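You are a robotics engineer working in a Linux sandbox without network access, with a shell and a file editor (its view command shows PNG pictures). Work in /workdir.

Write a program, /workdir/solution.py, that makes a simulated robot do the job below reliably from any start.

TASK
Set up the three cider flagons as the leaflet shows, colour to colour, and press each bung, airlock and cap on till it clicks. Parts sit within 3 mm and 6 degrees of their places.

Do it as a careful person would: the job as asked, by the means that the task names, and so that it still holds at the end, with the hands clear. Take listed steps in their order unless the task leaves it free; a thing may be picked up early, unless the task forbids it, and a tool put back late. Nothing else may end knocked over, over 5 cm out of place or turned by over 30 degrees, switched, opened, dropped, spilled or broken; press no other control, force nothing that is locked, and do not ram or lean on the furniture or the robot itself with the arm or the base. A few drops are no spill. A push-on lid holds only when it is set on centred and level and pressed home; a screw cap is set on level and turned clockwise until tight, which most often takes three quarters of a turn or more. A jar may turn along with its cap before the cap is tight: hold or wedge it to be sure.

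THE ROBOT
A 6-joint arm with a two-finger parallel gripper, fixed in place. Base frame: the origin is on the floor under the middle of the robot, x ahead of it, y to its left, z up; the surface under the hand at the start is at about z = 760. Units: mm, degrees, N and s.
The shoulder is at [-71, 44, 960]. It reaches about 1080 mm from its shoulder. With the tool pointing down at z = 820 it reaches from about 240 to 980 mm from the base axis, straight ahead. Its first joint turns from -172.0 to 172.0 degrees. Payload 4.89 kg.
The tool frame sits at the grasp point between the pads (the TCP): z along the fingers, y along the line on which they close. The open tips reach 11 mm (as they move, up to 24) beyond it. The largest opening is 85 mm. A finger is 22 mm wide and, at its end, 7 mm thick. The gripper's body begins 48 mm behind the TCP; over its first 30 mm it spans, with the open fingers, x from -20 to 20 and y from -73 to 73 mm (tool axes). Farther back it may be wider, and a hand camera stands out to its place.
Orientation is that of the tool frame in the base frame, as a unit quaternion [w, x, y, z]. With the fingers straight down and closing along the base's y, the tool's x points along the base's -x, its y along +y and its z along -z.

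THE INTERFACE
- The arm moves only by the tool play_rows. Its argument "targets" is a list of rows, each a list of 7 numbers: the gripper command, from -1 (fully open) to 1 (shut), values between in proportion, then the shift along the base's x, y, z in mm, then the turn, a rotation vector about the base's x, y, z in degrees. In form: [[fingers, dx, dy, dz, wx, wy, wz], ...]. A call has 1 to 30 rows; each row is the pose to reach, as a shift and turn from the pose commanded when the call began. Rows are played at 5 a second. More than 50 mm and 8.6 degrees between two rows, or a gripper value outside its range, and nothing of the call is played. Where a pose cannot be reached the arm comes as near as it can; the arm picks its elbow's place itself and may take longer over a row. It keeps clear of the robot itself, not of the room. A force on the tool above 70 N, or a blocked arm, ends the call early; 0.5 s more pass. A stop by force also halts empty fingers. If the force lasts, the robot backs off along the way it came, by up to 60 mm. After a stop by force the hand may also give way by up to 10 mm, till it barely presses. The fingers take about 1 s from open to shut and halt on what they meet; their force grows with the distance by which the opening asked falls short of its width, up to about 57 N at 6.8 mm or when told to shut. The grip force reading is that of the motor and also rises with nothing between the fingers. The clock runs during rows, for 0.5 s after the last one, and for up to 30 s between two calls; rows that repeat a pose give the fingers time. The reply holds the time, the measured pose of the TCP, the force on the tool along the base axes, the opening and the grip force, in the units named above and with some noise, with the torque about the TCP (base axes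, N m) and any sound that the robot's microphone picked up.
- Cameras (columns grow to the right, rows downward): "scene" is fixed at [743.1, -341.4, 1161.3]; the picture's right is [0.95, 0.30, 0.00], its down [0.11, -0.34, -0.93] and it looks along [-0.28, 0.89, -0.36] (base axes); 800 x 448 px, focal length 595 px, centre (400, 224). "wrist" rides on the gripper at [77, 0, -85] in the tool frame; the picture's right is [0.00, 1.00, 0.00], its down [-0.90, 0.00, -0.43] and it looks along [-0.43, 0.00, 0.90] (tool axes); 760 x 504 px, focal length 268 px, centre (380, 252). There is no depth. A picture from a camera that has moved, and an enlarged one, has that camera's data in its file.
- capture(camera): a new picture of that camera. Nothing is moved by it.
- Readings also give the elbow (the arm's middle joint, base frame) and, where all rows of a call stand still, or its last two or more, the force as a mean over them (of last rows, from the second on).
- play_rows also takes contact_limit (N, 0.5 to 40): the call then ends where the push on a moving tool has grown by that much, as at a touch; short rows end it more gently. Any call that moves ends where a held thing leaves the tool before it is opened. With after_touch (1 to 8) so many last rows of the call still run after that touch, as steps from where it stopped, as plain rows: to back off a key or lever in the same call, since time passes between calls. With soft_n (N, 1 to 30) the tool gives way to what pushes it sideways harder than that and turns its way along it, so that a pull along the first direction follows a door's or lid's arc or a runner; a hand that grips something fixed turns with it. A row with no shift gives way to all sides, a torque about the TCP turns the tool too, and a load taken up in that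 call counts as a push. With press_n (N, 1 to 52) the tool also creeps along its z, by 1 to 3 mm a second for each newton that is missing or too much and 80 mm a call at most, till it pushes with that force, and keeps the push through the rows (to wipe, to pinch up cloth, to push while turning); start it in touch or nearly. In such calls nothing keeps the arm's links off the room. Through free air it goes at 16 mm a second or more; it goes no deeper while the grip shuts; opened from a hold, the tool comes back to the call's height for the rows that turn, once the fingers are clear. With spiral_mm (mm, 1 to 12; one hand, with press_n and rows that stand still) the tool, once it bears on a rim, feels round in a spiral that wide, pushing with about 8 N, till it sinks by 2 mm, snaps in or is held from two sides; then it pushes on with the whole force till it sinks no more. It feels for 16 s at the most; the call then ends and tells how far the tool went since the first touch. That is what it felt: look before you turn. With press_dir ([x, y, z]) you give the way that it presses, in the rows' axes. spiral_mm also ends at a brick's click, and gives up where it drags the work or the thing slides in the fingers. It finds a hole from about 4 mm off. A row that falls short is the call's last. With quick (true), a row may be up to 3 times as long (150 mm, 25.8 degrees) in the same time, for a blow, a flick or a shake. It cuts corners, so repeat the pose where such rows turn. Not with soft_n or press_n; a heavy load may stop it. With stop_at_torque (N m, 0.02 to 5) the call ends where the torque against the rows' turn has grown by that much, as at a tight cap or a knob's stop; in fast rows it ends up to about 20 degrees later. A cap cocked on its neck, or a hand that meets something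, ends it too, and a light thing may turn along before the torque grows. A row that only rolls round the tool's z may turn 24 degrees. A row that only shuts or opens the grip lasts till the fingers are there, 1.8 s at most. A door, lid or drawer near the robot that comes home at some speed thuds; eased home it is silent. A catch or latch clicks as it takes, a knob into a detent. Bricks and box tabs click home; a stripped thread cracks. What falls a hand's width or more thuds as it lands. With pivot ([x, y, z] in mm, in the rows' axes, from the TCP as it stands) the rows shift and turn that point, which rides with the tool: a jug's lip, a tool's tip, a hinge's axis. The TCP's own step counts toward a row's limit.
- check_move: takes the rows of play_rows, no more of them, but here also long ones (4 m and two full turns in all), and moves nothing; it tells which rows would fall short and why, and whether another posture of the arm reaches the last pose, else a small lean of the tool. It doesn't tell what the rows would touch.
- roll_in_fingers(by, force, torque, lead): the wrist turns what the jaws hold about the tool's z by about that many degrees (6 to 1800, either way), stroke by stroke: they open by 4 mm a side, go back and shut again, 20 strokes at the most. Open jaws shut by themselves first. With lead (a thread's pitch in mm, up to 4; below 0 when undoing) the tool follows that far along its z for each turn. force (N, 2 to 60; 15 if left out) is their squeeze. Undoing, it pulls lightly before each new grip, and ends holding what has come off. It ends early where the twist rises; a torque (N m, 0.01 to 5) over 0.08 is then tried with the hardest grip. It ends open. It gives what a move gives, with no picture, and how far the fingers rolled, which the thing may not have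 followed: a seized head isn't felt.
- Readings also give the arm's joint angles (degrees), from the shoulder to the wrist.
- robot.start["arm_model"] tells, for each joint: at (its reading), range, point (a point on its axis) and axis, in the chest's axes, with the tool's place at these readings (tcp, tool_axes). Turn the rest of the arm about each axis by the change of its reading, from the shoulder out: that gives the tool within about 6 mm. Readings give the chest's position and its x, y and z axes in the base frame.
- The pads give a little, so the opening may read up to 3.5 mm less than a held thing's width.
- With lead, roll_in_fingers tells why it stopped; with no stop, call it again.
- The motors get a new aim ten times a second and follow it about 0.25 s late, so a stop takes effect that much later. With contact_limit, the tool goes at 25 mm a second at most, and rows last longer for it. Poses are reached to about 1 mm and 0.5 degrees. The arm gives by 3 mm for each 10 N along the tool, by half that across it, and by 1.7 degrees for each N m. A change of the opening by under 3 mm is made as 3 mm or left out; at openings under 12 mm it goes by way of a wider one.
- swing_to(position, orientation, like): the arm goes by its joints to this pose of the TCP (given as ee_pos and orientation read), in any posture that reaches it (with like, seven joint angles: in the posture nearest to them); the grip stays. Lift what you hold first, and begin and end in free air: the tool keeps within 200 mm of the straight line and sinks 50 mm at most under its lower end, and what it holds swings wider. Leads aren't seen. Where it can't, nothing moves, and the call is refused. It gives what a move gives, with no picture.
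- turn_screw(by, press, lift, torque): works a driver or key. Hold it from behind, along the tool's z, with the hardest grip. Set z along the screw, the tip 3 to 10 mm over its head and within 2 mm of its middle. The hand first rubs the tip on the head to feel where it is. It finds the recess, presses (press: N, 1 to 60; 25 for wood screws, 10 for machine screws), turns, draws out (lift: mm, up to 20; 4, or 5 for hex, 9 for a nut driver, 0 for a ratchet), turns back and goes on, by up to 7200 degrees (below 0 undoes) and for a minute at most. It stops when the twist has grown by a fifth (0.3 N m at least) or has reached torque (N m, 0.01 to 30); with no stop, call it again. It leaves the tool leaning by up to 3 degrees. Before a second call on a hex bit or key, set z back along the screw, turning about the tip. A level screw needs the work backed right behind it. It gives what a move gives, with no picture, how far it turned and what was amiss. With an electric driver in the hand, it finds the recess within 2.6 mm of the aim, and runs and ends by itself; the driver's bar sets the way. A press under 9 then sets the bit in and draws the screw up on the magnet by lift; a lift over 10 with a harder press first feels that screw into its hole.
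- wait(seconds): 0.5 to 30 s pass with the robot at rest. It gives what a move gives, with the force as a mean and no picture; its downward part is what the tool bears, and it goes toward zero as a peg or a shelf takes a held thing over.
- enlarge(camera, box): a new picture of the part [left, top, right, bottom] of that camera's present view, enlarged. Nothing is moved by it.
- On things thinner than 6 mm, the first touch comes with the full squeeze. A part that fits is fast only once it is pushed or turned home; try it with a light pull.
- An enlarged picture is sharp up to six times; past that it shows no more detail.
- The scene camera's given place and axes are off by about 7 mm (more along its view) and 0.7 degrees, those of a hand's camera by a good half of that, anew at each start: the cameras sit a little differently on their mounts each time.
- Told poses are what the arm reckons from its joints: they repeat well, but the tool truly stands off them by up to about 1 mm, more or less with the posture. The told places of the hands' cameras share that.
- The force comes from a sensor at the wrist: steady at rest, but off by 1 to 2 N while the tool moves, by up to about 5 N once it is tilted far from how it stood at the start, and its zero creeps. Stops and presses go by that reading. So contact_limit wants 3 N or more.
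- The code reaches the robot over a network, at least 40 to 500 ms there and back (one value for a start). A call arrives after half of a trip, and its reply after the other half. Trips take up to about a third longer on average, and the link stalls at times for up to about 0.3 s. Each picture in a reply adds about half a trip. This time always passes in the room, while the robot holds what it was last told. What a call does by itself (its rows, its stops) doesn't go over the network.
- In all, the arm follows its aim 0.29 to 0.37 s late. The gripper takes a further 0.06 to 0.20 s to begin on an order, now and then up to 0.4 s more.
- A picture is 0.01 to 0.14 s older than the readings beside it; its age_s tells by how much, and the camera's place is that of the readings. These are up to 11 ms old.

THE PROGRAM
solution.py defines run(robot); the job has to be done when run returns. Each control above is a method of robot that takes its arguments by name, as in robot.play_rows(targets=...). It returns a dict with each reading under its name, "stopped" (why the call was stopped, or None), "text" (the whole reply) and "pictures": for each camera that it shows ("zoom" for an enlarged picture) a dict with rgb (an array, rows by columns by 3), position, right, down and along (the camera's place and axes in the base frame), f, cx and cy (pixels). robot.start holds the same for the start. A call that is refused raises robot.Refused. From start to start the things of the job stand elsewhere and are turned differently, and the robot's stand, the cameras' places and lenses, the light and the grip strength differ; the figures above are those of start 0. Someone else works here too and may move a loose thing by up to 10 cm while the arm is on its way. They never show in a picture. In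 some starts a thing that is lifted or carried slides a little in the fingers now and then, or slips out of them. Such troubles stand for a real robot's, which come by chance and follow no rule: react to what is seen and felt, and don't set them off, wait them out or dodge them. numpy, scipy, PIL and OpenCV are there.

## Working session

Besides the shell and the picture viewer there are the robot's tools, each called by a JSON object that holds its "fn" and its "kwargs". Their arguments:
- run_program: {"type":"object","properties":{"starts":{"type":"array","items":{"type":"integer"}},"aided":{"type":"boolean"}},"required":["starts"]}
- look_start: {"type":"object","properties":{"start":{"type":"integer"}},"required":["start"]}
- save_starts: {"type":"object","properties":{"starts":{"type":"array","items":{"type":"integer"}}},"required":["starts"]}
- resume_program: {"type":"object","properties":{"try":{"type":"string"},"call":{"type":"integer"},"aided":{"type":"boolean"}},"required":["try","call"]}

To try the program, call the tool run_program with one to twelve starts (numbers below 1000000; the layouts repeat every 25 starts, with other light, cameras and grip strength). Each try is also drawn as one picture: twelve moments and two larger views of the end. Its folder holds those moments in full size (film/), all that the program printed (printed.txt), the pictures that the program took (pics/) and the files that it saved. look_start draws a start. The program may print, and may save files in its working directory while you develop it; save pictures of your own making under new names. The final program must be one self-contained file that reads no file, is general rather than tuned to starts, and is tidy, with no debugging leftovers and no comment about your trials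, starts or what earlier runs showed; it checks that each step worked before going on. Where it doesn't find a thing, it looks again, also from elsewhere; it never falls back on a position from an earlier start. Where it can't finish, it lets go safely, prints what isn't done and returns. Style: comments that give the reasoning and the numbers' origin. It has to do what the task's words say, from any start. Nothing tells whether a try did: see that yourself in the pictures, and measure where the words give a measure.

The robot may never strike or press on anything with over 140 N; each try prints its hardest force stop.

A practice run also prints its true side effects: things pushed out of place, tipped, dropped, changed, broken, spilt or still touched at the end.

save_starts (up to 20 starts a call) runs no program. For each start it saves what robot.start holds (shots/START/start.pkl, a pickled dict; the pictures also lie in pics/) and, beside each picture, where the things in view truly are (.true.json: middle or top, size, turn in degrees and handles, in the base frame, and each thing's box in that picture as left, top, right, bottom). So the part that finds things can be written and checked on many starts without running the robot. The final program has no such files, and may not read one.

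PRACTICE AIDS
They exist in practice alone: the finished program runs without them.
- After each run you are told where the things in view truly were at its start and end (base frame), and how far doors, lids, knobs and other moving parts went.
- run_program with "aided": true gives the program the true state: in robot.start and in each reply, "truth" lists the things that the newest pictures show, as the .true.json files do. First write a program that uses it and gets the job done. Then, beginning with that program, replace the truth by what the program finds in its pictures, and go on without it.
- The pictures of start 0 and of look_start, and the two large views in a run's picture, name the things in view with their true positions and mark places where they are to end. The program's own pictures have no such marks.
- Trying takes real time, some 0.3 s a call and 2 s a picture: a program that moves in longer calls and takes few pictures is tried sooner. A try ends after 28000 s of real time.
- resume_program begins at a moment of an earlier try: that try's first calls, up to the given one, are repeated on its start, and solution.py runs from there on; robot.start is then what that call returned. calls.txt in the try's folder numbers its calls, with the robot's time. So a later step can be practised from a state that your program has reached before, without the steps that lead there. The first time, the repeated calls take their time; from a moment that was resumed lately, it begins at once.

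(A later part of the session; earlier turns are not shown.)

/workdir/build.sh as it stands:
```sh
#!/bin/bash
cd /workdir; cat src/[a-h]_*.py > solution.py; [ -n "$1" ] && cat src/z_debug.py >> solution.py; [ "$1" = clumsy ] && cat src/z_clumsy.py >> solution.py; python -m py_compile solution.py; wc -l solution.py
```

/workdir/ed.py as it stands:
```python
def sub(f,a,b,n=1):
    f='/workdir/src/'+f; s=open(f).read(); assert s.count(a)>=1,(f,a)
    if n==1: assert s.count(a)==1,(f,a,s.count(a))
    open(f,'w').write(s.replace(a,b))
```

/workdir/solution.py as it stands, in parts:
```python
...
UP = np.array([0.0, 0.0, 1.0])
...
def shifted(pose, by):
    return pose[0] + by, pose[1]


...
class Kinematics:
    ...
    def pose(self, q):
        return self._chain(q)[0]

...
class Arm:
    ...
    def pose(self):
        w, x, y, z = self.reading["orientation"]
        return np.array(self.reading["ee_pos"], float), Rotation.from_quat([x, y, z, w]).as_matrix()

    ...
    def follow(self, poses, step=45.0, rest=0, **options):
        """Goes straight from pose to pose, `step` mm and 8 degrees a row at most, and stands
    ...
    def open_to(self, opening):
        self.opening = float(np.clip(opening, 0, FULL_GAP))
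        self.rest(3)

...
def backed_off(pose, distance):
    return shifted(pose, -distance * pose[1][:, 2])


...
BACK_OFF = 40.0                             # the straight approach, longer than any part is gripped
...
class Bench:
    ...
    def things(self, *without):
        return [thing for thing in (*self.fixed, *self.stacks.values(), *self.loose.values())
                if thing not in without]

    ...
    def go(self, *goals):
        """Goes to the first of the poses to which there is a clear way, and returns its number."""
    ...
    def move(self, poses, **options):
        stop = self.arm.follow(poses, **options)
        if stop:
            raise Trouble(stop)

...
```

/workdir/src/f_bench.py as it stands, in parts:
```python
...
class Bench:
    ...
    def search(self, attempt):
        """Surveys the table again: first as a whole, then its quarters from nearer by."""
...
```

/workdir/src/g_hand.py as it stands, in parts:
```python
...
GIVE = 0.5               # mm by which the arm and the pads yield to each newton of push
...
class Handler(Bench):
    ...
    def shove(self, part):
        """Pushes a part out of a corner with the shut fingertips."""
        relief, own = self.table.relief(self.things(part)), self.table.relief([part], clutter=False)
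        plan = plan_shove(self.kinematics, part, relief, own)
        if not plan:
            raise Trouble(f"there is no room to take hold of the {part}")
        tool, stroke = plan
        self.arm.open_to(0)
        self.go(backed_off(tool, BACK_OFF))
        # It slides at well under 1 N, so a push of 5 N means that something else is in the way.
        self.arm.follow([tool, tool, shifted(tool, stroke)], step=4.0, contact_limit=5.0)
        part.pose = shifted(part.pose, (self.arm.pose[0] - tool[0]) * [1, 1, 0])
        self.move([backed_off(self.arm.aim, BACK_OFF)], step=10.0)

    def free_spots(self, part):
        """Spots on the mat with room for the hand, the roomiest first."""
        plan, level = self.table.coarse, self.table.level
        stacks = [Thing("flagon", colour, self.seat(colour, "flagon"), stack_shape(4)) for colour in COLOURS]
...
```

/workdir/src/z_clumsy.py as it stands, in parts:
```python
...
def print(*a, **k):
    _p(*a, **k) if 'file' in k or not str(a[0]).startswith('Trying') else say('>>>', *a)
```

```bash
cd /workdir && cat src/f_bench.py
```

```text
# ------------------------------------------------------------------------------------------
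# Keeping track of the table
# ------------------------------------------------------------------------------------------

# In the tool's axes: the middle of the part of the hand's picture that the fingers leave free.
SIGHT = unit([-0.16, 0.0, 1.0])
# The tilt and height up to which a part seen from near by is taken to stand flat: three times
# what such a fit errs by, which is the more the shorter the part is.
SURELY_STANDING = {"flagon": (5, 4), "bung": (10, 4), "airlock": (0, 0), "cap": (8, 3)}


def from_about(wish):
    """A dislike for views from other sides than that heading."""
    return lambda side: abs(wrap(side - wish)) / 10


class Bench:
    """What is known of the things on the table, and the looks that keep it up to date."""

    def __init__(self, robot):
        self.robot, self.arm, self.camera = robot, Arm(robot), Camera()
        self.kinematics = self.arm.kinematics
        self.lens = View(robot.start["pictures"]["wrist"], self.camera)
        self.eye = compose(inverse(self.arm.pose), self.lens.told)
        self.table = None
        self.fixed = []              # tray, its labels, leaflet and stand
        self.stacks = {}             # colour: the flagon in its well with all that is home on it
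        self.home = set()            # (colour, kind) of the parts in the stacks
        self.loose = {}              # (colour, kind): each other part that has been found
        self.held = None             # the part in the fingers, with its pose in the tool's axes

    def things(self, *without):
        return [thing for thing in (*self.fixed, *self.stacks.values(), *self.loose.values())
                if thing not in without]

    def missing(self):
        return [key for key in product(COLOURS, KINDS) if key not in self.home and key not in self.loose]

    def seat(self, colour, kind):
        """The pose of a part that is home."""
        tray = self.table.tray
        label = next(thing for thing in self.fixed if thing.colour == colour)
        well = tray.world([WELL_PITCH * round(tray.local(label.middle)[0] / WELL_PITCH), 0, 0])
        x, y, _ = self.stacks[colour].pose[0] if colour in self.stacks else well
        return np.array([x, y, self.table.level + SEATED[kind]]), turn(UP * self.front)

    def proud(self, part):
        """How far a part stands above its seat; inf if it isn't over it and upright."""
        x, y, z = part.pose[0] - self.seat(*part.key)[0]
        return z if np.hypot(x, y) < 3 and angle_between(part.axis, UP) < 8 else np.inf

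    def go(self, *goals):
        """Goes to the first of the poses to which there is a clear way, and returns its number."""
        relief, gap = self.table.relief(self.things()), round(max(self.arm.opening, self.arm.gap))
        for number, goal in enumerate(goals):
            poses = route(self.kinematics, relief, self.arm.aim, goal, gap, self.held)
            if poses:
                stop = self.arm.follow(poses, step=25.0 if self.held else 45.0, rest=2)
                if not stop:
                    return number
                if FELL_SHORT not in self.arm.reading:
                    raise Trouble(stop)
        raise Trouble("the arm finds no clear way")

    def move(self, poses, **options):
        stop = self.arm.follow(poses, **options)
        if stop:
            raise Trouble(stop)

    def look(self, about=None):
        """A picture from the hand. About a thing it is enlarged, with 25 mm of its surroundings."""
        if about is None:
            picture = self.arm.listen(self.robot.capture(camera="wrist"))["pictures"]["wrist"]
        else:
            lens = self.lens
            lens.told = compose(self.arm.pose, self.eye)
            pixels, depth = lens.project(about.corners)
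            span = np.ptp(pixels, axis=0) + 2 * 25 * lens.f / depth.mean()
            half = lens.size / 2 * np.clip(np.max(span / lens.size), 0.2, 1.0)
            middle = np.clip((pixels.min(axis=0) + pixels.max(axis=0)) / 2, half, lens.size - half)
            box = np.concatenate([middle - half, middle + half]).astype(int).tolist()
            picture = self.arm.listen(self.robot.enlarge(camera="wrist", box=box))["pictures"]["zoom"]
        view = View(picture, self.camera)
        view.hand = Thing("hand", None, compose(view.told, inverse(self.eye)),
                          hand_shape(round(min(self.arm.gap, FULL_GAP))))
        return view

    def face(self, target, slope, distance, dislike, subject=None):
        """Takes the camera to look at a point from about that slope (off the vertical) and distance,
        from the side that is least disliked and not hidden. Returns that side's heading."""
        relief, others = self.table.relief(self.things()), self.table.relief(self.things(subject))
        wishes = []
        for side, (steeper, farther) in product(range(0, 360, 15), np.ndindex(4, 3)):
            off = np.radians(slope * (1 - 0.3 * steeper))
            way = np.sin(off) * heading(side) + np.cos(off) * UP
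            hidden = subject and others.depth(target + np.outer(np.arange(20, 200, 6), way), 5).max() > 0
            wishes.append((dislike(side) + slope / 12 * steeper + 1.5 * farther + 8.0 * bool(hidden),
                           side, way, distance * (1 + 0.3 * farther)))
        gap, found = round(self.arm.opening), []
        for handicap, side, way, far in sorted(wishes, key=lambda wish: wish[0]):
            if len(found) > 3 and handicap > found[3][0]:
                break
            turns = [shortest_turn(tool_down(yaw) @ SIGHT, -way) @ tool_down(yaw) for yaw in range(0, 360, 30)]
            poses = [(target + far * way - axes @ self.eye[0], axes) for axes in turns]
            for effort, pose in sorted(zip(map(self.effort, poses), poses), key=lambda pair: pair[0]):
                # 20 mm more room below than a grasp asks for.
                stops = [(shifted(pose, -20 * UP), gap), (pose, gap)]
                if effort < np.inf and (cost := tightness(self.kinematics, relief, stops, 0.0)) < np.inf:
                    found = sorted([*found, (handicap + effort + cost, side, pose)], key=lambda f: f[0])
                    break
        return found[self.go(*(pose for _, _, pose in found[:6]))][1]

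    def effort(self, pose):
        """The quarter turns that the busiest joint makes on the way to a pose; inf if out of reach."""
        now, then = self.kinematics.joints(self.arm.aim, slack=np.inf), self.kinematics.joints(pose)
        return np.inf if then is None else 0.0 if now is None else np.abs(then - now).max() / 90

    def ring(self, middle, sides, slope, distance):
        """Views of a point from several sides, as far as these can be reached."""
        views = []
        for side in sides:
            self.face(middle, slope, distance, from_about(side))
            views.append(self.look())
        return views

    def find_furniture(self):
        """Finds the tray, the leaflet and the stand, and the parts that show at a first survey."""
        scene = View(self.robot.start["pictures"]["scene"], Camera())
        scene.camera.learn_mat([scene.rgb])
        # Nothing is known yet of what stands about the hand, so it first goes straight up.
        point, axes = self.arm.aim
        self.move([(np.array([*point[:2], max(point[2], TABLE_GUESS + 375)]), axes)], rest=2)
        for place in places_to_search(scene):
            self.table = Table(Thing("tray", None, (np.array([*place[:2], TABLE_GUESS]), np.eye(3))))
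            try:
                views = self.ring(place, [heading_of(self.kinematics.base - place)], 15, 480)
                self.camera.learn_mat([views[0].rgb])
            except Trouble:
                continue
            self.fixed = find_tray(views, place) or []
            if self.fixed:
                break
        else:
            raise Trouble("the tray is not to be seen")
        tray = self.fixed[0]
        self.table = Table(tray)
        views += self.ring(self.middle, self.front + np.arange(0, 360, 60), 30, 520)
        self.camera.learn_mat([view.rgb for view in views])
        fit(self.fixed, views, reaches=(15, 12, 8, 5, 3, 2, 2), calibrate=True)
        leaflet = find_leaflet(views, tray)
        more = [thing for thing in (leaflet, find_stand(views, tray, [leaflet] * bool(leaflet))) if thing]
        fit(more, views, self.fixed, reaches=(15, 10, 6, 4, 3))
        self.fixed += more
        self.find_missing(views)
        self.table.learn_clutter(views, self.things())
        # Near views with the hand leaning every way tell the camera's mount from the table's level.
        views += self.ring(tray.middle, self.front + np.array([-100, -35, 35, 100]), 45, 300)
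        fit(self.things(), views, reaches=(4, 3, 2, 1.5), calibrate=True)
        self.find_missing(views)

    @property
    def front(self):
        """The heading of the tray's side with the colour labels."""
        return heading_of(-self.table.tray.pose[1][:, 1])

    @property
    def middle(self):
        """The middle of the working space, which the leaflet bounds at the back."""
        return self.table.tray.world([0, -60, 0])

    def find_missing(self, views):
        self.table.learn_mat(views)
        for kinds, colour in product((KINDS[:1], KINDS[1:]), COLOURS):
            wanted = [kind for kind in kinds if (colour, kind) in self.missing()]
            found = find_parts(colour, wanted, views, self.table, self.things()) if wanted else {}
            for kind, part in found.items():
                self.loose[colour, kind] = part
                if kind == "flagon":
                    read_label(part, views, self.things(part))

    def forget_moved(self, views):
        """Forgets the parts whose places are in plain view and empty. Returns them."""
        shifts = np.array(list(product((-3, 0, 3), (-3, 0, 3), (0,))), float)
        gone = []
        for key, part in self.loose.items():
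            others = self.things(part)
            shown = sum(len(entry[1]) for view in views for entry in outline(view, part, others)
                        if entry[0] == part.colour)
            if shown >= 20 and support(part, views, others, shifts).max() < 0.2:
                gone.append(key)
        return [self.loose.pop(key) for key in gone]

    def search(self, attempt):
        """Surveys the table again: first as a whole, then its quarters from nearer by."""
        if attempt % 2 == 0:
            views = self.ring(self.middle, self.front + 20 * attempt + np.arange(30, 390, 60), 30, 520)
        else:
            views = []
            for side in self.front + 20 * attempt + np.arange(25, 385, 90):
                views += self.ring(self.middle + 230 * heading(side), side + np.array([90, 180, 270]), 30, 380)
        self.forget_moved(views)
        self.find_missing(views)
        self.table.learn_clutter(views, self.things())

    def close_views(self, thing, target, slope, dislike):
        """Goes to two near views at right angles. Returns their whole and their enlarged pictures."""
        whole, enlarged = [], []
        for _ in range(2):
            first = self.face(target, slope, 190 + thing.size, dislike, thing)
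            whole.append(self.look())
            enlarged.append(self.look(thing))

            def dislike(side, first=first):
                return 6 * abs(heading(side) @ heading(first))
        return whole, enlarged

    def inspect(self, key):
        """Looks closely at a loose part, and returns it with its exact pose."""
        colour, kind = key
        ground = self.table.relief(self.fixed, clutter=False)
        for _ in range(3):
            part = self.loose[key]
            was, others = part.middle, self.things(part)
            # On a flagon, which has its own colour, a part shows only from the side.
            slope = 55 if was[2] > self.table.level + 120 else 30
            whole, views = self.close_views(part, was, slope, lambda side: 0.0)
            part.freedom = LOOSE
            if refit(part, views, others, 8) < 0.65:   # moved, or mistaken from afar
                other = find_parts(colour, [kind], whole + views, self.table, others).get(kind)
                if other:
                    other.freedom = LOOSE
                    refit(other, whole + views, others, 5)
                    part = max(part, other, key=lambda p: support(p, whole + views, others))
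            self.loose[key] = part
            if support(part, whole + views, others)[0] < 0.3 or self.is_inside_stack(part):
                del self.loose[key]
                raise Trouble(f"the {part} is no longer where it was seen")
            gone = self.forget_moved(whole)
            if gone:
                raise Trouble(f"the {gone[0]} is no longer where it was seen")
            if np.linalg.norm(part.middle - was) < 15:                 # so it was in the enlargements
                if kind != "flagon":
                    self.loose[key] = part = right_way_up(part, views, others, ground)
                settle(part, ground, *SURELY_STANDING[kind])
                near = [other for other in self.loose.values() if other is not part
                        and np.linalg.norm(other.middle - was) < part.size + other.size + 50]
                fit([part, *near], views + whole, self.things(part, *near), reaches=(2.5, 2, 1.5))
                if kind == "flagon":
                    self.find_label(part, views)
                return part
        raise Trouble(f"the {part} does not keep still")

    def is_inside_stack(self, part):
        """A flagon's neck can pass for a part of its colour, but lower than a part can get."""
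        if part.colour not in self.stacks:
            return False
        x, y, z = self.stacks[part.colour].local(part.middle)
        return np.hypot(x, y) < 30 and z + WELL_FLOOR < SEATED[part.kind] + LENGTH[part.kind] / 2 - 5

    def find_label(self, flagon, views):
        """Goes round a flagon till its label has been seen."""
        for _ in range(4):
            self.face(flagon.world(45 * UP), 50, 260, from_about(heading_of(flagon.pose[1][:, 0])), flagon)
            views = views + [self.look(flagon)]
            if read_label(flagon, views, self.things(flagon)) > 0.4:
                return

    def inspect_stack(self, colour):
        """Places a stack and its label exactly. Its top shows against the room only from the side."""
        stack = self.stacks[colour]
        top, others = stack.world(UP * (2 * stack.local_middle[2] - 25)), self.things(stack)
        _, views = self.close_views(stack, top, 55, from_about(self.front + 45))
        stack.freedom = np.array([2.0, 2.0, 0.0, 0.0, 0.0, 0.0])
        fit([stack], views, others, reaches=(4, 2.5, 1.5))
        if support(stack, views, others)[0] < 0.3:
            del self.stacks[colour]
            self.home -= {(colour, kind) for kind in KINDS}
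            raise Trouble(f"the {stack} is not in its well")
        if read_label(stack, views, others) < 0.9:
            self.find_label(stack, views)
        return stack

    def check_grip(self):
        if self.held and not self.arm.grips:
            raise Trouble(f"the {self.held} has slipped out of the fingers")

    def look_at_held(self):
        """Measures how the part sits in the fingers, where it may have slid or swivelled."""
        self.check_grip()
        view = self.look(self.held.at(compose(self.arm.pose, self.held.pose)))
        part = self.held.at(compose(view.hand.pose, self.held.pose))
        seen = fit_in_fingers(part, view, self.arm.gap, self.things())
        self.held.pose = compose(inverse(view.hand.pose), seen)
```

```bash
cd /workdir && python - <<'E'
from ed import sub
sub('g_hand.py', '''        """Pushes a part out of a corner with the shut fingertips."""
        relief, own = self.table.relief(self.things(part)), self.table.relief([part], clutter=False)
''', '''        """Pushes or drags a part out of a corner with the shut fingertips."""
        arm = self.arm
        relief, own = self.table.relief(self.things(part)), self.table.relief([part], clutter=False)
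''')
sub('g_hand.py', '''        self.arm.open_to(0)
        self.go(backed_off(tool, BACK_OFF))
        # It slides at well under 1 N, so a push of 5 N means that something else is in the way.
        self.arm.follow([tool, tool, shifted(tool, stroke)], step=4.0, contact_limit=5.0)
        part.pose = shifted(part.pose, (self.arm.pose[0] - tool[0]) * [1, 1, 0])
        self.move([backed_off(self.arm.aim, BACK_OFF)], step=10.0)
''', '''        arm.open_to(0)
        self.go(backed_off(tool, BACK_OFF))
        if arm.follow([tool], step=3.0, contact_limit=3.0):        # on its top they need 3 N to take it along
            self.move([shifted(arm.aim, -3.0 * GIVE * UP)], rest=1)
        # Even so it slides at a few newtons: 8 N mean that something else is in the way.
        start = arm.pose[0]
        arm.follow([shifted(arm.aim, stroke)], step=4.0, contact_limit=8.0)
        part.pose = shifted(part.pose, (arm.pose[0] - start) * [1, 1, 0])
        self.move([backed_off(arm.aim, BACK_OFF)], step=10.0)
''')
E
./build.sh clumsy && cp solution.py old/clumsy_try.py
```

```text
2391 solution.py
```

{"fn": "run_program", "kwargs": {"starts": [1,9,14,23], "aided": true}}

```text
start 1: the program ran to its end; ended at 3593 s after 1515 calls; force stops 0; side effects: cider blue cap on the floor; picture: runs/047_start1/film.png
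truly, at the start (base frame, mm): stoneware flagon middle [613.0, 686.0, 807.0], turned -80.0 degrees; stoneware flagon middle [817.0, 671.0, 807.0], turned -69.0 degrees; stoneware flagon middle [432.0, 661.0, 807.0], turned -129.0 degrees; bung middle [732.0, 550.0, 753.0], turned 52.0 degrees; airlock middle [535.0, 415.0, 756.0], turned -68.0 degrees; dust cap middle [652.0, 113.0, 746.0], turned -93.0 degrees; bung middle [412.0, 473.0, 753.0], turned 85.0 degrees; airlock middle [663.0, 316.0, 762.0], turned 148.0 degrees; dust cap middle [447.0, 269.0, 746.0], turned -94.0 degrees; bung middle [756.0, 454.0, 753.0], turned -10.0 degrees; airlock middle [673.0, 253.0, 756.0], turned 95.0 degrees; dust cap middle [468.0, 384.0, 746.0], turned -98.0 degrees; airlock stand middle [668.0, 215.0, 755.0], turned -90.0 degrees; cheese mould middle [558.0, 68.0, 771.0], turned -90.0 degrees
truly, at the end (base frame, mm): stoneware flagon middle [658.0, 544.0, 813.0], turned -91.0 degrees; stoneware flagon middle [659.0, 434.0, 813.0], turned -90.0 degrees; stoneware flagon middle [659.0, 327.0, 813.0], turned -89.0 degrees; bung middle [658.0, 544.0, 881.0], turned -90.0 degrees; airlock middle [658.0, 544.0, 907.0], turned -108.0 degrees; dust cap middle [830.0, 804.0, 766.0], turned 47.0 degrees; bung middle [658.0, 491.0, 831.0], turned -112.0 degrees; airlock middle [370.0, 386.0, 756.0], turned 5.0 degrees; dust cap middle [447.0, 269.0, 746.0], turned -94.0 degrees; bung middle [659.0, 327.0, 881.0], turned 2.0 degrees; airlock middle [659.0, 327.0, 907.0], turned -55.0 degrees
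truly, parts that move: balance beam turns from 0 (shut) to 8 (open) degrees: -0 at the start, -0 to -0 on the way, -0 at the end; left balance pan turns from -10 (shut) to 10 (open) degrees: 0 at the start, 0 to 0 on the way, 0 at the end
1515 Not done: the yellow bung is not in place; the yellow airlock is not in place; the red cap is not in place; the yellow cap is not in place; the blue cap is not in place.
1515 end t 3593 cpu 423

start 9: the program ran to its end; ended at 1715 s after 647 calls; force stops 0; side effects: none; picture: runs/047_start9/film.png
truly, at the start (base frame, mm): stoneware flagon middle [509.0, 701.0, 807.0], turned 10.0 degrees; stoneware flagon middle [619.0, 810.0, 807.0], turned 140.0 degrees; stoneware flagon middle [382.0, 561.0, 807.0], turned -8.0 degrees; bung middle [804.0, 541.0, 753.0], turned 174.0 degrees; airlock middle [736.0, 588.0, 760.0], turned 25.0 degrees; dust cap middle [520.0, 351.0, 746.0], turned 66.0 degrees; bung middle [634.0, 381.0, 753.0], turned 31.0 degrees; airlock middle [785.0, 466.0, 763.0], turned 174.0 degrees; dust cap middle [632.0, 293.0, 746.0], turned 94.0 degrees; bung middle [569.0, 442.0, 753.0], turned -68.0 degrees; airlock middle [772.0, 255.0, 756.0], turned 141.0 degrees; dust cap middle [487.0, 437.0, 746.0], turned 158.0 degrees
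truly, at the end (base frame, mm): stoneware flagon middle [612.0, 601.0, 813.0], turned -45.0 degrees; stoneware flagon middle [689.0, 525.0, 813.0], turned -45.0 degrees; stoneware flagon middle [763.0, 449.0, 813.0], turned -45.0 degrees; bung middle [648.0, 874.0, 754.0], turned 118.0 degrees; airlock middle [678.0, 205.0, 756.0], turned 46.0 degrees; dust cap middle [520.0, 351.0, 746.0], turned 66.0 degrees; airlock middle [423.0, 353.0, 756.0], turned 89.0 degrees; dust cap middle [632.0, 293.0, 746.0], turned 94.0 degrees; bung middle [740.0, 500.0, 774.0], turned 139.0 degrees; airlock middle [772.0, 255.0, 756.0], turned 141.0 degrees; dust cap middle [487.0, 437.0, 746.0], turned 158.0 degrees; airlock stand middle [851.0, 377.0, 755.0], turned -45.0 degrees
truly, parts that move: left balance pan turns from -10 (shut) to 10 (open) degrees: 0 at the start, 0 to 0 on the way, 0 at the end
647 Not done: the red bung is not in place; the yellow bung is not in place; the blue bung is not in place; the red airlock is not in place; the yellow airlock is not in place; the blue airlock is not in place; the red cap is not in place; the yellow cap is not in place; the blue cap is not in place.
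647 end t 1715 cpu 633

start 14: the program ran to its end; ended at 4173 s after 1442 calls; force stops 0; side effects: cider red bung on the floor; picture: runs/047_start14/film.png
truly, at the start (base frame, mm): stoneware flagon middle [530.0, 590.0, 807.0], turned 179.0 degrees; stoneware flagon middle [536.0, 406.0, 807.0], turned -88.0 degrees; stoneware flagon middle [528.0, 698.0, 807.0], turned -177.0 degrees; bung middle [221.0, 731.0, 753.0], turned -133.0 degrees; airlock middle [0.0, 533.0, 756.0], turned 97.0 degrees; dust cap middle [454.0, 826.0, 746.0], turned -168.0 degrees; bung middle [441.0, 485.0, 753.0], turned 177.0 degrees; airlock middle [240.0, 699.0, 756.0], turned -25.0 degrees; dust cap middle [131.0, 487.0, 746.0], turned -35.0 degrees; bung middle [261.0, 848.0, 753.0], turned 63.0 degrees; airlock middle [90.0, 729.0, 756.0], turned -113.0 degrees; dust cap middle [385.0, 764.0, 746.0], turned -88.0 degrees; cider flagons leaflet middle [219.0, 338.0, 873.0], turned -179.0 degrees; tumbler middle [740.0, 400.0, 808.0], turned 180.0 degrees; tumbler middle [830.0, 370.0, 808.0], turned 180.0 degrees
truly, at the end (base frame, mm): stoneware flagon middle [394.0, 591.0, 813.0], turned -179.0 degrees; stoneware flagon middle [285.0, 591.0, 813.0], turned -176.0 degrees; stoneware flagon middle [178.0, 591.0, 813.0], turned -178.0 degrees; airlock middle [174.0, 809.0, 756.0], turned -90.0 degrees; dust cap middle [41.0, 828.0, 746.0], turned -108.0 degrees; bung middle [285.0, 591.0, 881.0], turned -87.0 degrees; airlock middle [285.0, 591.0, 907.0], turned 99.0 degrees; dust cap middle [284.0, 798.0, 746.0], turned 21.0 degrees; bung middle [199.0, 987.0, 753.0], turned 129.0 degrees; airlock middle [90.0, 729.0, 756.0], turned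 -113.0 degrees; dust cap middle [385.0, 764.0, 746.0], turned -88.0 degrees; cider flagons leaflet middle [233.0, 340.0, 873.0], turned -179.0 degrees; airlock stand middle [65.0, 582.0, 755.0], turned 180.0 degrees
truly, parts that move: left balance pan turns from -10 (shut) to 10 (open) degrees: 0 at the start, 0 to 0 on the way, 0 at the end; balance beam turns from 0 (shut) to 8 (open) degrees: -0 at the start, -0 to -0 on the way, -0 at the end
1442 Not done: the red bung is not in place; the blue bung is not in place; the red airlock is not in place; the blue airlock is not in place; the red cap is not in place; the yellow cap is not in place; the blue cap is not in place.
1442 end t 4173 cpu 2479

start 23: the program ran to its end; ended at 3462 s after 1221 calls; force stops 0; side effects: none; picture: runs/047_start23/film.png
truly, at the start (base frame, mm): stoneware flagon middle [782.0, 271.0, 807.0], turned 96.0 degrees; stoneware flagon middle [914.0, 251.0, 807.0], turned -76.0 degrees; stoneware flagon middle [594.0, 219.0, 807.0], turned -128.0 degrees; bung middle [901.0, -17.0, 753.0], turned 30.0 degrees; airlock middle [915.0, 73.0, 756.0], turned -96.0 degrees; dust cap middle [650.0, -11.0, 746.0], turned 167.0 degrees; bung middle [690.0, 209.0, 753.0], turned -139.0 degrees; airlock middle [821.0, -87.0, 781.0], turned -37.0 degrees; dust cap middle [559.0, -22.0, 746.0], turned 34.0 degrees; bung middle [642.0, -122.0, 753.0], turned 125.0 degrees; airlock middle [795.0, -9.0, 763.0], turned -50.0 degrees; dust cap middle [619.0, 52.0, 746.0], turned 100.0 degrees
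truly, at the end (base frame, mm): stoneware flagon middle [807.0, 94.0, 813.0], turned -92.0 degrees; stoneware flagon middle [808.0, -15.0, 813.0], turned -89.0 degrees; stoneware flagon middle [808.0, -124.0, 813.0], turned -88.0 degrees; bung middle [775.0, 38.0, 774.0], turned 73.0 degrees; airlock middle [505.0, -132.0, 756.0], turned -165.0 degrees; dust cap middle [579.0, -57.0, 746.0], turned -115.0 degrees; bung middle [880.0, 54.0, 754.0], turned 180.0 degrees; dust cap middle [554.0, -21.0, 746.0], turned 32.0 degrees; bung middle [808.0, -124.0, 881.0], turned 94.0 degrees; airlock middle [808.0, -124.0, 907.0], turned -134.0 degrees; dust cap middle [808.0, -124.0, 940.0], turned 27.0 degrees
truly, parts that move: left balance pan turns from -10 (shut) to 10 (open) degrees: 0 at the start, 0 to 0 on the way, 0 at the end; balance beam turns from 0 (shut) to 8 (open) degrees: -0 at the start, -0 to -0 on the way, -0 at the end
1221 Not done: the red bung is not in place; the yellow bung is not in place; the red airlock is not in place; the yellow airlock is not in place; the red cap is not in place; the yellow cap is not in place.
1221 end t 3461 cpu 689
```

```bash
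cd /workdir; grep -E "DROP|SHOVE|stroke|>>>|PARK|PUT|search|inspect|!" runs/047_start9/say.txt | cut -c1-200 | head -120
```

```text
25 t80 PARK ('red', 'bung')
31 t104 inspect red bung at [70.6 92.9 13. ] err [-0.5 -0.6  0.7] tilt 0/0 m0.79 
47 t144 PARK ('red', 'airlock')
54 t157 inspect red airlock at [-10.6  77.5  19.3] err [-0.8 -0.9  0. ] tilt 97/97 m0.24 free
70 t199 PARK ('yellow', 'airlock')
76 t208 inspect yellow airlock at [110.3  25.7  23.2] err [-1.1 -1.1  1. ] tilt 92/92 m0.50 free
84 t230    ! [] stopped in row 6: the held thing left the tool; the commanded pose is now the measured one F [0.5, 0.4, 0.6]
84 t230 >>> Trying again: stopped in row 6: the held thing left the tool; the commanded pose is now the measured one
98 t258 search 0 missing []
98 t258 PARK ('yellow', 'airlock')
105 t271 inspect yellow airlock at [121.9  13.   22.5] err [ 0.  -1.3  0.3] tilt 94/93 m0.37 free
131 t331 inspect red flagon at [-250.6   -2.4   67.5] err [ 0.3 -0.2  1.2] tilt 0/0 label -0 m0.88 
168 t396 inspect yellow flagon at [-249.3  151.7   67.5] err [ 0.5 -1.4  1.2] tilt 0/0 label 3 m0.94 
236 t532 inspect blue flagon at [-240.9 -191.6   67.5] err [ 0.1 -0.7  1.2] tilt 0/0 label -0 m0.94 
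267 t593 inspect red bung at [  86.9 -297.1   13. ] err [-0.3 -0.4  0.7] tilt 0/0 m0.77 
278 t622 DROP red bung over [-120.5   39.9  132.8]
279 t623    ! ['heard: thud, thud']  F [0.5, -0.3, -0.2]
280 t625 >>> Trying again: let go of the red bung on purpose
293 t652 search 0 missing []
293 t652 PARK ('red', 'bung')
300 t670 inspect red bung at [-278.   206.4   13.9] err [-0.1 -1.5  0.7] tilt 91/90 m0.50 free
300 t670 SHOVE red bung from [-278.   206.4   13.9] axis [ 0.5  0.9 -0. ]
300 t670   stroke [ 5.7 21.3  0. ] lean 30 push
304 t696    ! ['out of reach, approached as far as the arm can: row 6 (row 6: joint 3 at its end (1 is at the shoulder); short by 4.0 mm and 0.0 degrees)']  F [0.4, 0.2, -0.5]
305 t698   SHOVED red bung to [-272.4  223.    13.9]
305 t698 PARK ('red', 'bung')
313 t715 inspect red bung at [-274.8  217.3   13.9] err [-0.2 -1.1  0.6] tilt 91/90 m0.45 free
313 t715 SHOVE red bung from [-274.8  217.3   13.9] axis [ 0.3  1.  -0. ]
313 t715 >>> Trying again: there is no room to take hold of the red bung
313 t715 PARK ('red', 'bung')
319 t739 inspect red bung at [-274.8  217.2   14.3] err [-0.2 -1.1  1. ] tilt 91/90 m0.43 free
319 t739 SHOVE red bung from [-274.8  217.2   14.3] axis [ 0.3  1.  -0. ]
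319 t739 >>> Trying again: there is no room to take hold of the red bung
319 t739 PARK ('red', 'bung')
325 t762 inspect red bung at [-274.9  217.5   13.7] err [-0.  -0.9  0.5] tilt 91/90 m0.45 free
325 t762 SHOVE red bung from [-274.9  217.5   13.7] axis [ 0.3  1.  -0. ]
325 t762 >>> Trying again: there is no room to take hold of the red bung
325 t762 PARK ('red', 'bung')
331 t786 inspect red bung at [-274.7  217.5   13.6] err [ 0.1 -1.   0.4] tilt 91/90 m0.45 free
331 t786 SHOVE red bung from [-274.7  217.5   13.6] axis [ 0.3  1.  -0. ]
331 t786 >>> Trying again: there is no room to take hold of the red bung
331 t786 PARK ('red', 'bung')
337 t814 inspect red bung at [-274.7  217.    14.3] err [-0.2 -1.4  1. ] tilt 92/90 m0.39 free
337 t814 SHOVE red bung from [-274.7  217.    14.3] axis [ 0.3  1.  -0. ]
337 t814 >>> Trying again: there is no room to take hold of the red bung
337 t814 PARK ('red', 'bung')
343 t840 inspect red bung at [-275.   217.3   13.9] err [-0.2 -0.9  0.7] tilt 91/90 m0.44 free
343 t840 SHOVE red bung from [-275.   217.3   13.9] axis [ 0.3  1.  -0. ]
343 t840 >>> Trying again: there is no room to take hold of the red bung
349 t864 inspect red bung at [-274.8  217.4   14.1] err [-0.  -1.   0.8] tilt 91/90 m0.45 free
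349 t864 >>> Trying again: no grasp brings the red bung to its place
356 t878 inspect yellow bung at [  64.2 -140.2   13. ] err [-0.2 -0.5  0.7] tilt 0/0 m0.82 
369 t916 DROP yellow bung over [ 22.    6.5 132.8]
371 t919 >>> Trying again: let go of the yellow bung on purpose
384 t946 search 0 missing []
384 t946 PARK ('yellow', 'bung')
391 t958 inspect yellow bung at [33.1 50.4 36.6] err [-0.1 -2.   3.3] tilt 89/90 m0.64 free
391 t958 SHOVE yellow bung from [33.1 50.4 36.6] axis [-0.9  0.4  0. ]
391 t958 >>> Trying again: there is no room to take hold of the yellow bung
391 t958 PARK ('yellow', 'bung')
397 t980 inspect yellow bung at [32.2 51.3 34.8] err [-0.1 -0.7  1.5] tilt 92/90 m0.50 free
397 t980 SHOVE yellow bung from [32.2 51.3 34.8] axis [-0.9  0.4 -0. ]
397 t980 >>> Trying again: there is no room to take hold of the yellow bung
397 t980 PARK ('yellow', 'bung')
403 t1002 inspect yellow bung at [32.1 51.3 34.4] err [-0.2 -0.6  1.2] tilt 92/90 m0.51 free
403 t1002 SHOVE yellow bung from [32.1 51.3 34.4] axis [-0.9  0.4 -0. ]
403 t1002 >>> Trying again: there is no room to take hold of the yellow bung
403 t1002 PARK ('yellow', 'bung')
409 t1025 inspect yellow bung at [32.  51.3 34.8] err [-0.2 -0.6  1.5] tilt 92/90 m0.51 free
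409 t1025 SHOVE yellow bung from [32.  51.3 34.8] axis [-0.9  0.4 -0. ]
409 t1025 >>> Trying again: there is no room to take hold of the yellow bung
409 t1025 PARK ('yellow', 'bung')
415 t1047 inspect yellow bung at [31.9 51.6 34.2] err [-0.1 -0.4  0.9] tilt 92/90 m0.49 free
415 t1047 SHOVE yellow bung from [31.9 51.6 34.2] axis [-0.9  0.4 -0. ]
415 t1047 >>> Trying again: there is no room to take hold of the yellow bung
415 t1047 PARK ('yellow', 'bung')
421 t1070 inspect yellow bung at [32.  51.3 34.8] err [-0.2 -0.6  1.6] tilt 92/90 m0.49 free
421 t1070 SHOVE yellow bung from [32.  51.3 34.8] axis [-0.9  0.4 -0. ]
421 t1070 >>> Trying again: there is no room to take hold of the yellow bung
421 t1070 PARK ('yellow', 'bung')
427 t1092 inspect yellow bung at [32.1 51.4 34.4] err [-0.1 -0.6  1.2] tilt 93/90 m0.47 free
427 t1092 SHOVE yellow bung from [32.1 51.4 34.4] axis [-0.9  0.4 -0.1]
427 t1092 >>> Trying again: there is no room to take hold of the yellow bung
427 t1092 PARK ('yellow', 'bung')
433 t1115 inspect yellow bung at [32.  51.1 34.9] err [-0.3 -0.7  1.7] tilt 92/90 m0.49 free
433 t1115 SHOVE yellow bung from [32.  51.1 34.9] axis [-0.9  0.4 -0. ]
433 t1115 >>> Trying again: there is no room to take hold of the yellow bung
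439 t1135 inspect yellow bung at [31.9 51.3 34.6] err [-0.3 -0.5  1.3] tilt 92/90 m0.48 free
439 t1135 >>> Trying again: no grasp brings the yellow bung to its place
445 t1148 inspect blue bung at [ -24.8 -143.6   13. ] err [-0.4 -0.9  0.7] tilt 0/0 m0.86 
457 t1179 DROP blue bung over [ 32.    7.7 132.8]
459 t1182 >>> Trying again: let go of the blue bung on purpose
472 t1211 search 0 missing []
472 t1211 PARK ('blue', 'bung')
479 t1222 inspect blue bung at [54.7 17.4 36. ] err [-1.3 -1.6  2.8] tilt 90/90 m0.58 free
479 t1222 SHOVE blue bung from [54.7 17.4 36. ] axis [-0.  1. -0.]
479 t1222 >>> Trying again: there is no room to take hold of the blue bung
479 t1222 PARK ('blue', 'bung')
485 t1251 inspect blue bung at [54.3 16.9 36.6] err [-1.9 -1.7  3.4] tilt 90/90 m0.67 free
485 t1251 SHOVE blue bung from [54.3 16.9 36.6] axis [-0.1  1.  -0. ]
485 t1251 >>> Trying again: there is no room to take hold of the blue bung
485 t1251 PARK ('blue', 'bung')
491 t1281 inspect blue bung at [54.5 17.2 36.4] err [-1.5 -1.6  3.2] tilt 90/90 m0.52 free
491 t1281 SHOVE blue bung from [54.5 17.2 36.4] axis [-0.  1.  0.]
491 t1281 >>> Trying again: there is no room to take hold of the blue bung
491 t1281 PARK ('blue', 'bung')
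497 t1309 inspect blue bung at [54.6 17.2 36.4] err [-1.4 -1.6  3.1] tilt 90/90 m0.52 free
497 t1309 SHOVE blue bung from [54.6 17.2 36.4] axis [-0.1  1.   0. ]
497 t1309 >>> Trying again: there is no room to take hold of the blue bung
497 t1309 PARK ('blue', 'bung')
503 t1336 inspect blue bung at [54.7 17.1 36.5] err [-1.4 -1.9  3.2] tilt 89/90 m0.51 free
503 t1336 SHOVE blue bung from [54.7 17.1 36.5] axis [-0.1  1.   0. ]
503 t1336 >>> Trying again: there is no room to take hold of the blue bung
503 t1336 PARK ('blue', 'bung')
509 t1367 inspect blue bung at [54.5 17.3 36.1] err [-1.4 -1.6  2.9] tilt 90/90 m0.68 free
509 t1367 SHOVE blue bung from [54.5 17.3 36.1] axis [-0.1  1.   0. ]
509 t1367 >>> Trying again: there is no room to take hold of the blue bung
509 t1367 PARK ('blue', 'bung')
515 t1398 inspect blue bung at [54.7 17.1 36.5] err [-1.5 -1.9  3.3] tilt 90/90 m0.51 free
515 t1398 SHOVE blue bung from [54.7 17.1 36.5] axis [-0.1  1.  -0. ]
```

View /workdir/runs/047_start9/film.png

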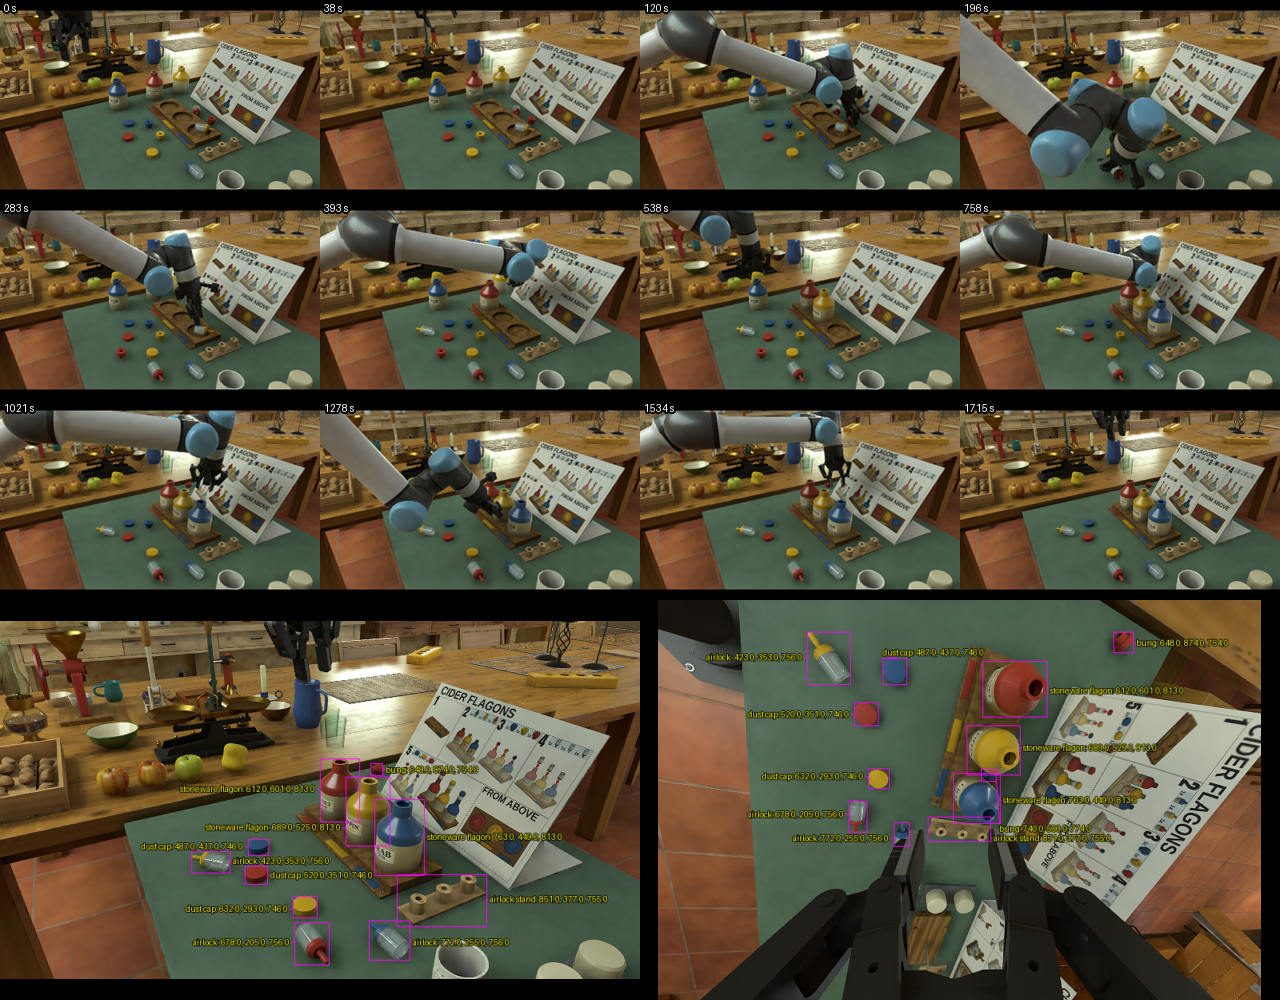

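```bash
cd /workdir && cat > sl.py <<'E'
import sys,re
# condensed stress log
last=None; out=[]
for l in open(f'runs/{sys.argv[1]}/say.txt'):
    if not re.search(r'DROP|SHOVE|stroke|>>>|PUT|search|inspect|!|pressed|take cost',l): continue
    l=l.strip().replace('Trying again: ','').replace('  ',' ').replace('  ',' ')
    if 'on purpose' in l or 'flagon at' in l or "heard: snap" in l or 'heard: click' in l: continue
    l=re.sub(r'^(\d+) t\d+ ',r'\1 ',l)
    l=re.sub(r' err \[[^]]*\]','',l)
    out.append(l[:110])
seen={}
for l in out:
    k=re.sub(r'[-\d. ]+','',l)
    if 'no room' in l or 'SHOVE ' in l or 'inspect' in l:
        m=re.findall(r'-?\d+\.?\d*',l)[1:3]; k+=str([round(float(x)/8) for x in m])
        seen[k]=seen.get(k,0)+1
        if seen[k]>2: continue
    print(l)
E
python sl.py 047_start23 | head -150
```

```text
34 inspect red airlock at [-88.1 106.5 15.7] tilt 90/90 m0.13 free
34 take cost 3.3 lean 15/0 open 50/50
63 >>> the blue bung is no longer where it was seen
75 search 0 missing []
81 inspect blue airlock at [ -6.7 -13.8 22.4] tilt 91/91 m0.14 free
81 take cost 5.0 lean 14/15 open 42/50
104 inspect yellow airlock at [72. 11.8 41.2] tilt 1/0 m0.35 free
104 take cost 4.3 lean 44/45 open 50/50
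131 take cost 0.0 lean 0/0 open 52/52
166 take cost 1.3 lean 15/15 open 52/52
200 take cost 0.0 lean 0/0 open 52/52
263 inspect red bung at [ 2. 92.7 13. ] tilt 0/0 m0.81
263 take cost 2.4 lean 0/0 open 49/49
274 DROP red bung over [-107.3 -23.6 132.8]
275 ! ['heard: thud'] F [0.5, 0.1, 1.0]
290 search 0 missing []
296 inspect red bung at [-52.9 -33.8 34.6] tilt 91/90 m0.49 free
296 SHOVE red bung from [-52.9 -33.8 34.6] axis [ 0.3 0.9 -0. ]
296 stroke [ -0.1 -40. 0. ] lean 45 drag
303 SHOVED red bung to [-53.1 -73.5 34.6]
315 inspect red bung at [-52.8 -33.7 33.7] tilt 91/90 m0.50 free
315 SHOVE red bung from [-52.8 -33.7 33.7] axis [ 0.3 0.9 -0. ]
315 stroke [ -0.1 -40. 0. ] lean 45 drag
322 SHOVED red bung to [-52.2 -73.4 33.7]
334 stroke [ -0.1 -40. 0. ] lean 45 drag
341 SHOVED red bung to [-53. -73.2 34.1]
353 stroke [ -0.1 -40. 0. ] lean 45 drag
360 SHOVED red bung to [-52.6 -73.6 34.1]
372 stroke [ -0.1 -40. 0. ] lean 45 drag
379 SHOVED red bung to [-52.3 -72.4 33.8]
391 stroke [ -0.1 -40. 0. ] lean 45 drag
398 SHOVED red bung to [-52.7 -72.3 34.5]
410 stroke [ -0.1 -40. 0. ] lean 45 drag
417 SHOVED red bung to [-52.7 -73.1 34.4]
429 stroke [ -0.1 -40. 0. ] lean 45 drag
436 SHOVED red bung to [-53.4 -73. 34. ]
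448 >>> no grasp brings the red bung to its place
454 inspect yellow bung at [-224.1 -118.4 13. ] tilt 0/0 m0.50
454 take cost 1.6 lean 0/0 open 49/49
467 DROP yellow bung over [ -5. 79.6 132.8]
468 ! ['heard: thud, thud'] F [-0.1, 0.6, 1.2]
483 search 0 missing []
491 inspect yellow bung at [-21.3 74.9 13.3] tilt 67/66 m0.63 free
491 >>> the yellow bung has to be laid better first
498 inspect yellow bung at [-21.2 75. 13.2] tilt 66/66 m0.53 free
498 SHOVE yellow bung from [-21.2 75. 13.2] axis [-0.9 -0.1 0.4]
498 stroke [28.3 28.2 0. ] lean 15 push
504 SHOVED yellow bung to [-8.5 88.5 13.2]
518 inspect yellow bung at [-20.9 76.5 13. ] tilt 67/66 m0.64 free
518 SHOVE yellow bung from [-20.9 76.5 13. ] axis [-0.9 0. 0.4]
518 stroke [28.3 28.2 0. ] lean 15 push
523 SHOVED yellow bung to [-11.6 87.2 13. ]
530 inspect yellow bung at [-19.9 77.6 13.3] tilt 66/66 m0.51 free
530 SHOVE yellow bung from [-19.9 77.6 13.3] axis [-0.9 0.1 0.4]
530 stroke [28.3 28.2 0. ] lean 15 push
535 SHOVED yellow bung to [-6.5 90.7 13.3]
547 inspect yellow bung at [-19.5 78.4 13.3] tilt 62/66 m0.46 free
547 SHOVE yellow bung from [-19.5 78.4 13.3] axis [-0.9 0.1 0.5]
547 stroke [28.3 28.2 0. ] lean 15 push
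552 SHOVED yellow bung to [-7.6 91. 13.3]
564 stroke [34.7 20. 0. ] lean 15 push
569 SHOVED yellow bung to [-7.4 85.9 12.8]
575 stroke [34.7 20. 0. ] lean 0 push
582 SHOVED yellow bung to [ 0.8 92.7 12.7]
589 inspect yellow bung at [-4.3 91.7 13.4] tilt 66/66 m0.52 free
589 take cost 13.9 lean 24/45 open 49/49
614 inspect blue bung at [ 166.8 -152.6 13. ] tilt 65/66 m0.46 free
614 >>> the blue bung has to be laid better first
621 inspect blue bung at [ 166.7 -152.8 13.2] tilt 65/66 m0.46 free
621 take cost 2.4 lean 20/45 open 49/49
644 inspect blue bung at [ -85.5 -286.7 13. ] tilt 0/0 m0.82
644 take cost 1.6 lean 0/0 open 49/49
657 DROP blue bung over [ 41.8 -18. 132.8]
658 ! ['heard: thud'] F [-0.6, 0.1, 1.0]
672 search 0 missing []
678 >>> no grasp brings the red bung to its place
684 >>> no grasp brings the red bung to its place
690 >>> no grasp brings the red bung to its place
696 inspect yellow bung at [-168.1 -205.1 13. ] tilt 0/0 m0.81
696 take cost 1.6 lean 0/0 open 49/49
710 DROP yellow bung over [ -4.6 44.6 132.8]
711 ! ['heard: thud, thud'] F [-0.3, 0.4, 0.8]
726 search 0 missing []
733 inspect yellow bung at [-69.3 72.8 15.8] tilt 89/90 m0.51 free
733 >>> the yellow bung has to be laid better first
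739 inspect yellow bung at [-69.2 72.9 15.7] tilt 89/90 m0.47 free
739 SHOVE yellow bung from [-69.2 72.9 15.7] axis [-1. -0. 0.]
739 stroke [28.3 28.2 0. ] lean 15 drag
744 SHOVED yellow bung to [-40.9 100.6 15.7]
751 inspect blue bung at [ -88.5 -167.9 19. ] tilt 138/139 m0.95 free
751 >>> the blue bung has to be laid better first
758 inspect blue bung at [ -88.3 -167.6 18.8] tilt 138/139 m0.95 free
758 take cost 5.0 lean 33/15 open 49/49
781 >>> the yellow bung is no longer where it was seen
794 search 0 missing []
800 inspect blue bung at [-164.1 -205.5 14. ] tilt 91/90 m0.43 free
800 take cost 4.8 lean 46/45 open 49/49
823 inspect blue bung at [-166.4 -204.6 13. ] tilt 0/0 m0.68
823 take cost 1.6 lean 0/0 open 49/49
836 DROP blue bung over [ 54. -60.6 132.8]
837 ! ['heard: thud'] F [0.2, 0.5, 1.1]
851 search 0 missing []
857 >>> no grasp brings the red bung to its place
863 >>> no grasp brings the red bung to its place
870 >>> no grasp brings the yellow bung to its place
876 >>> no grasp brings the yellow bung to its place
882 inspect blue bung at [ -93.1 -288.4 14.1] tilt 90/90 m0.42 free
882 >>> the blue bung has to be laid better first
888 inspect blue bung at [ -93.1 -288.4 14.5] tilt 90/90 m0.36 free
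888 take cost 4.7 lean 45/45 open 49/49
910 inspect blue bung at [ 99.1 -210.1 13. ] tilt 0/0 m0.82
910 take cost 1.6 lean 0/0 open 49/49
934 pressed blue bung SILENT
996 inspect blue airlock at [ 218. -234.4 15.5] tilt 90/90 m0.12 free
996 take cost 4.4 lean 45/45 open 50/50
1009 DROP blue airlock over [ 23.6 -3.2 132. ]
1025 search 0 missing []
1031 inspect blue airlock at [ -27.4 -162.3 16. ] tilt 92/91 m0.17 free
1031 take cost 6.4 lean 17/75 open 50/50
1065 pressed blue airlock clicked
1078 inspect blue cap at [ -70.8 -194.8 6.5] tilt 0/0 m0.95
1078 take cost 4.6 lean 0/0 open 58/58
1090 DROP blue cap over [157.6 30.4 193.5]
1091 ! ['heard: thud'] F [-0.4, 0.0, -0.5]
1106 search 0 missing []
1113 inspect blue cap at [139.7 83.5 6.7] tilt 178/180 m0.65 free
1113 take cost 5.7 lean 2/2 open 58/58
1137 inspect blue cap at [ -88.5 -214.6 6.7] tilt 179/180 m0.95 free
1137 take cost 15.5 lean 59/30 open 58/58
1160 inspect blue cap at [ -81.8 -211.2 20.2] tilt 90/90 m0.56 free
1160 take cost 7.0 lean 45/45 open 58/58
1189 pressed blue cap clicked
1221 >>> Not done: the red bung is not in place; the yellow bung is not in place; the red airlock is not in pl
1221 >>> end t 3461 cpu 689
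```

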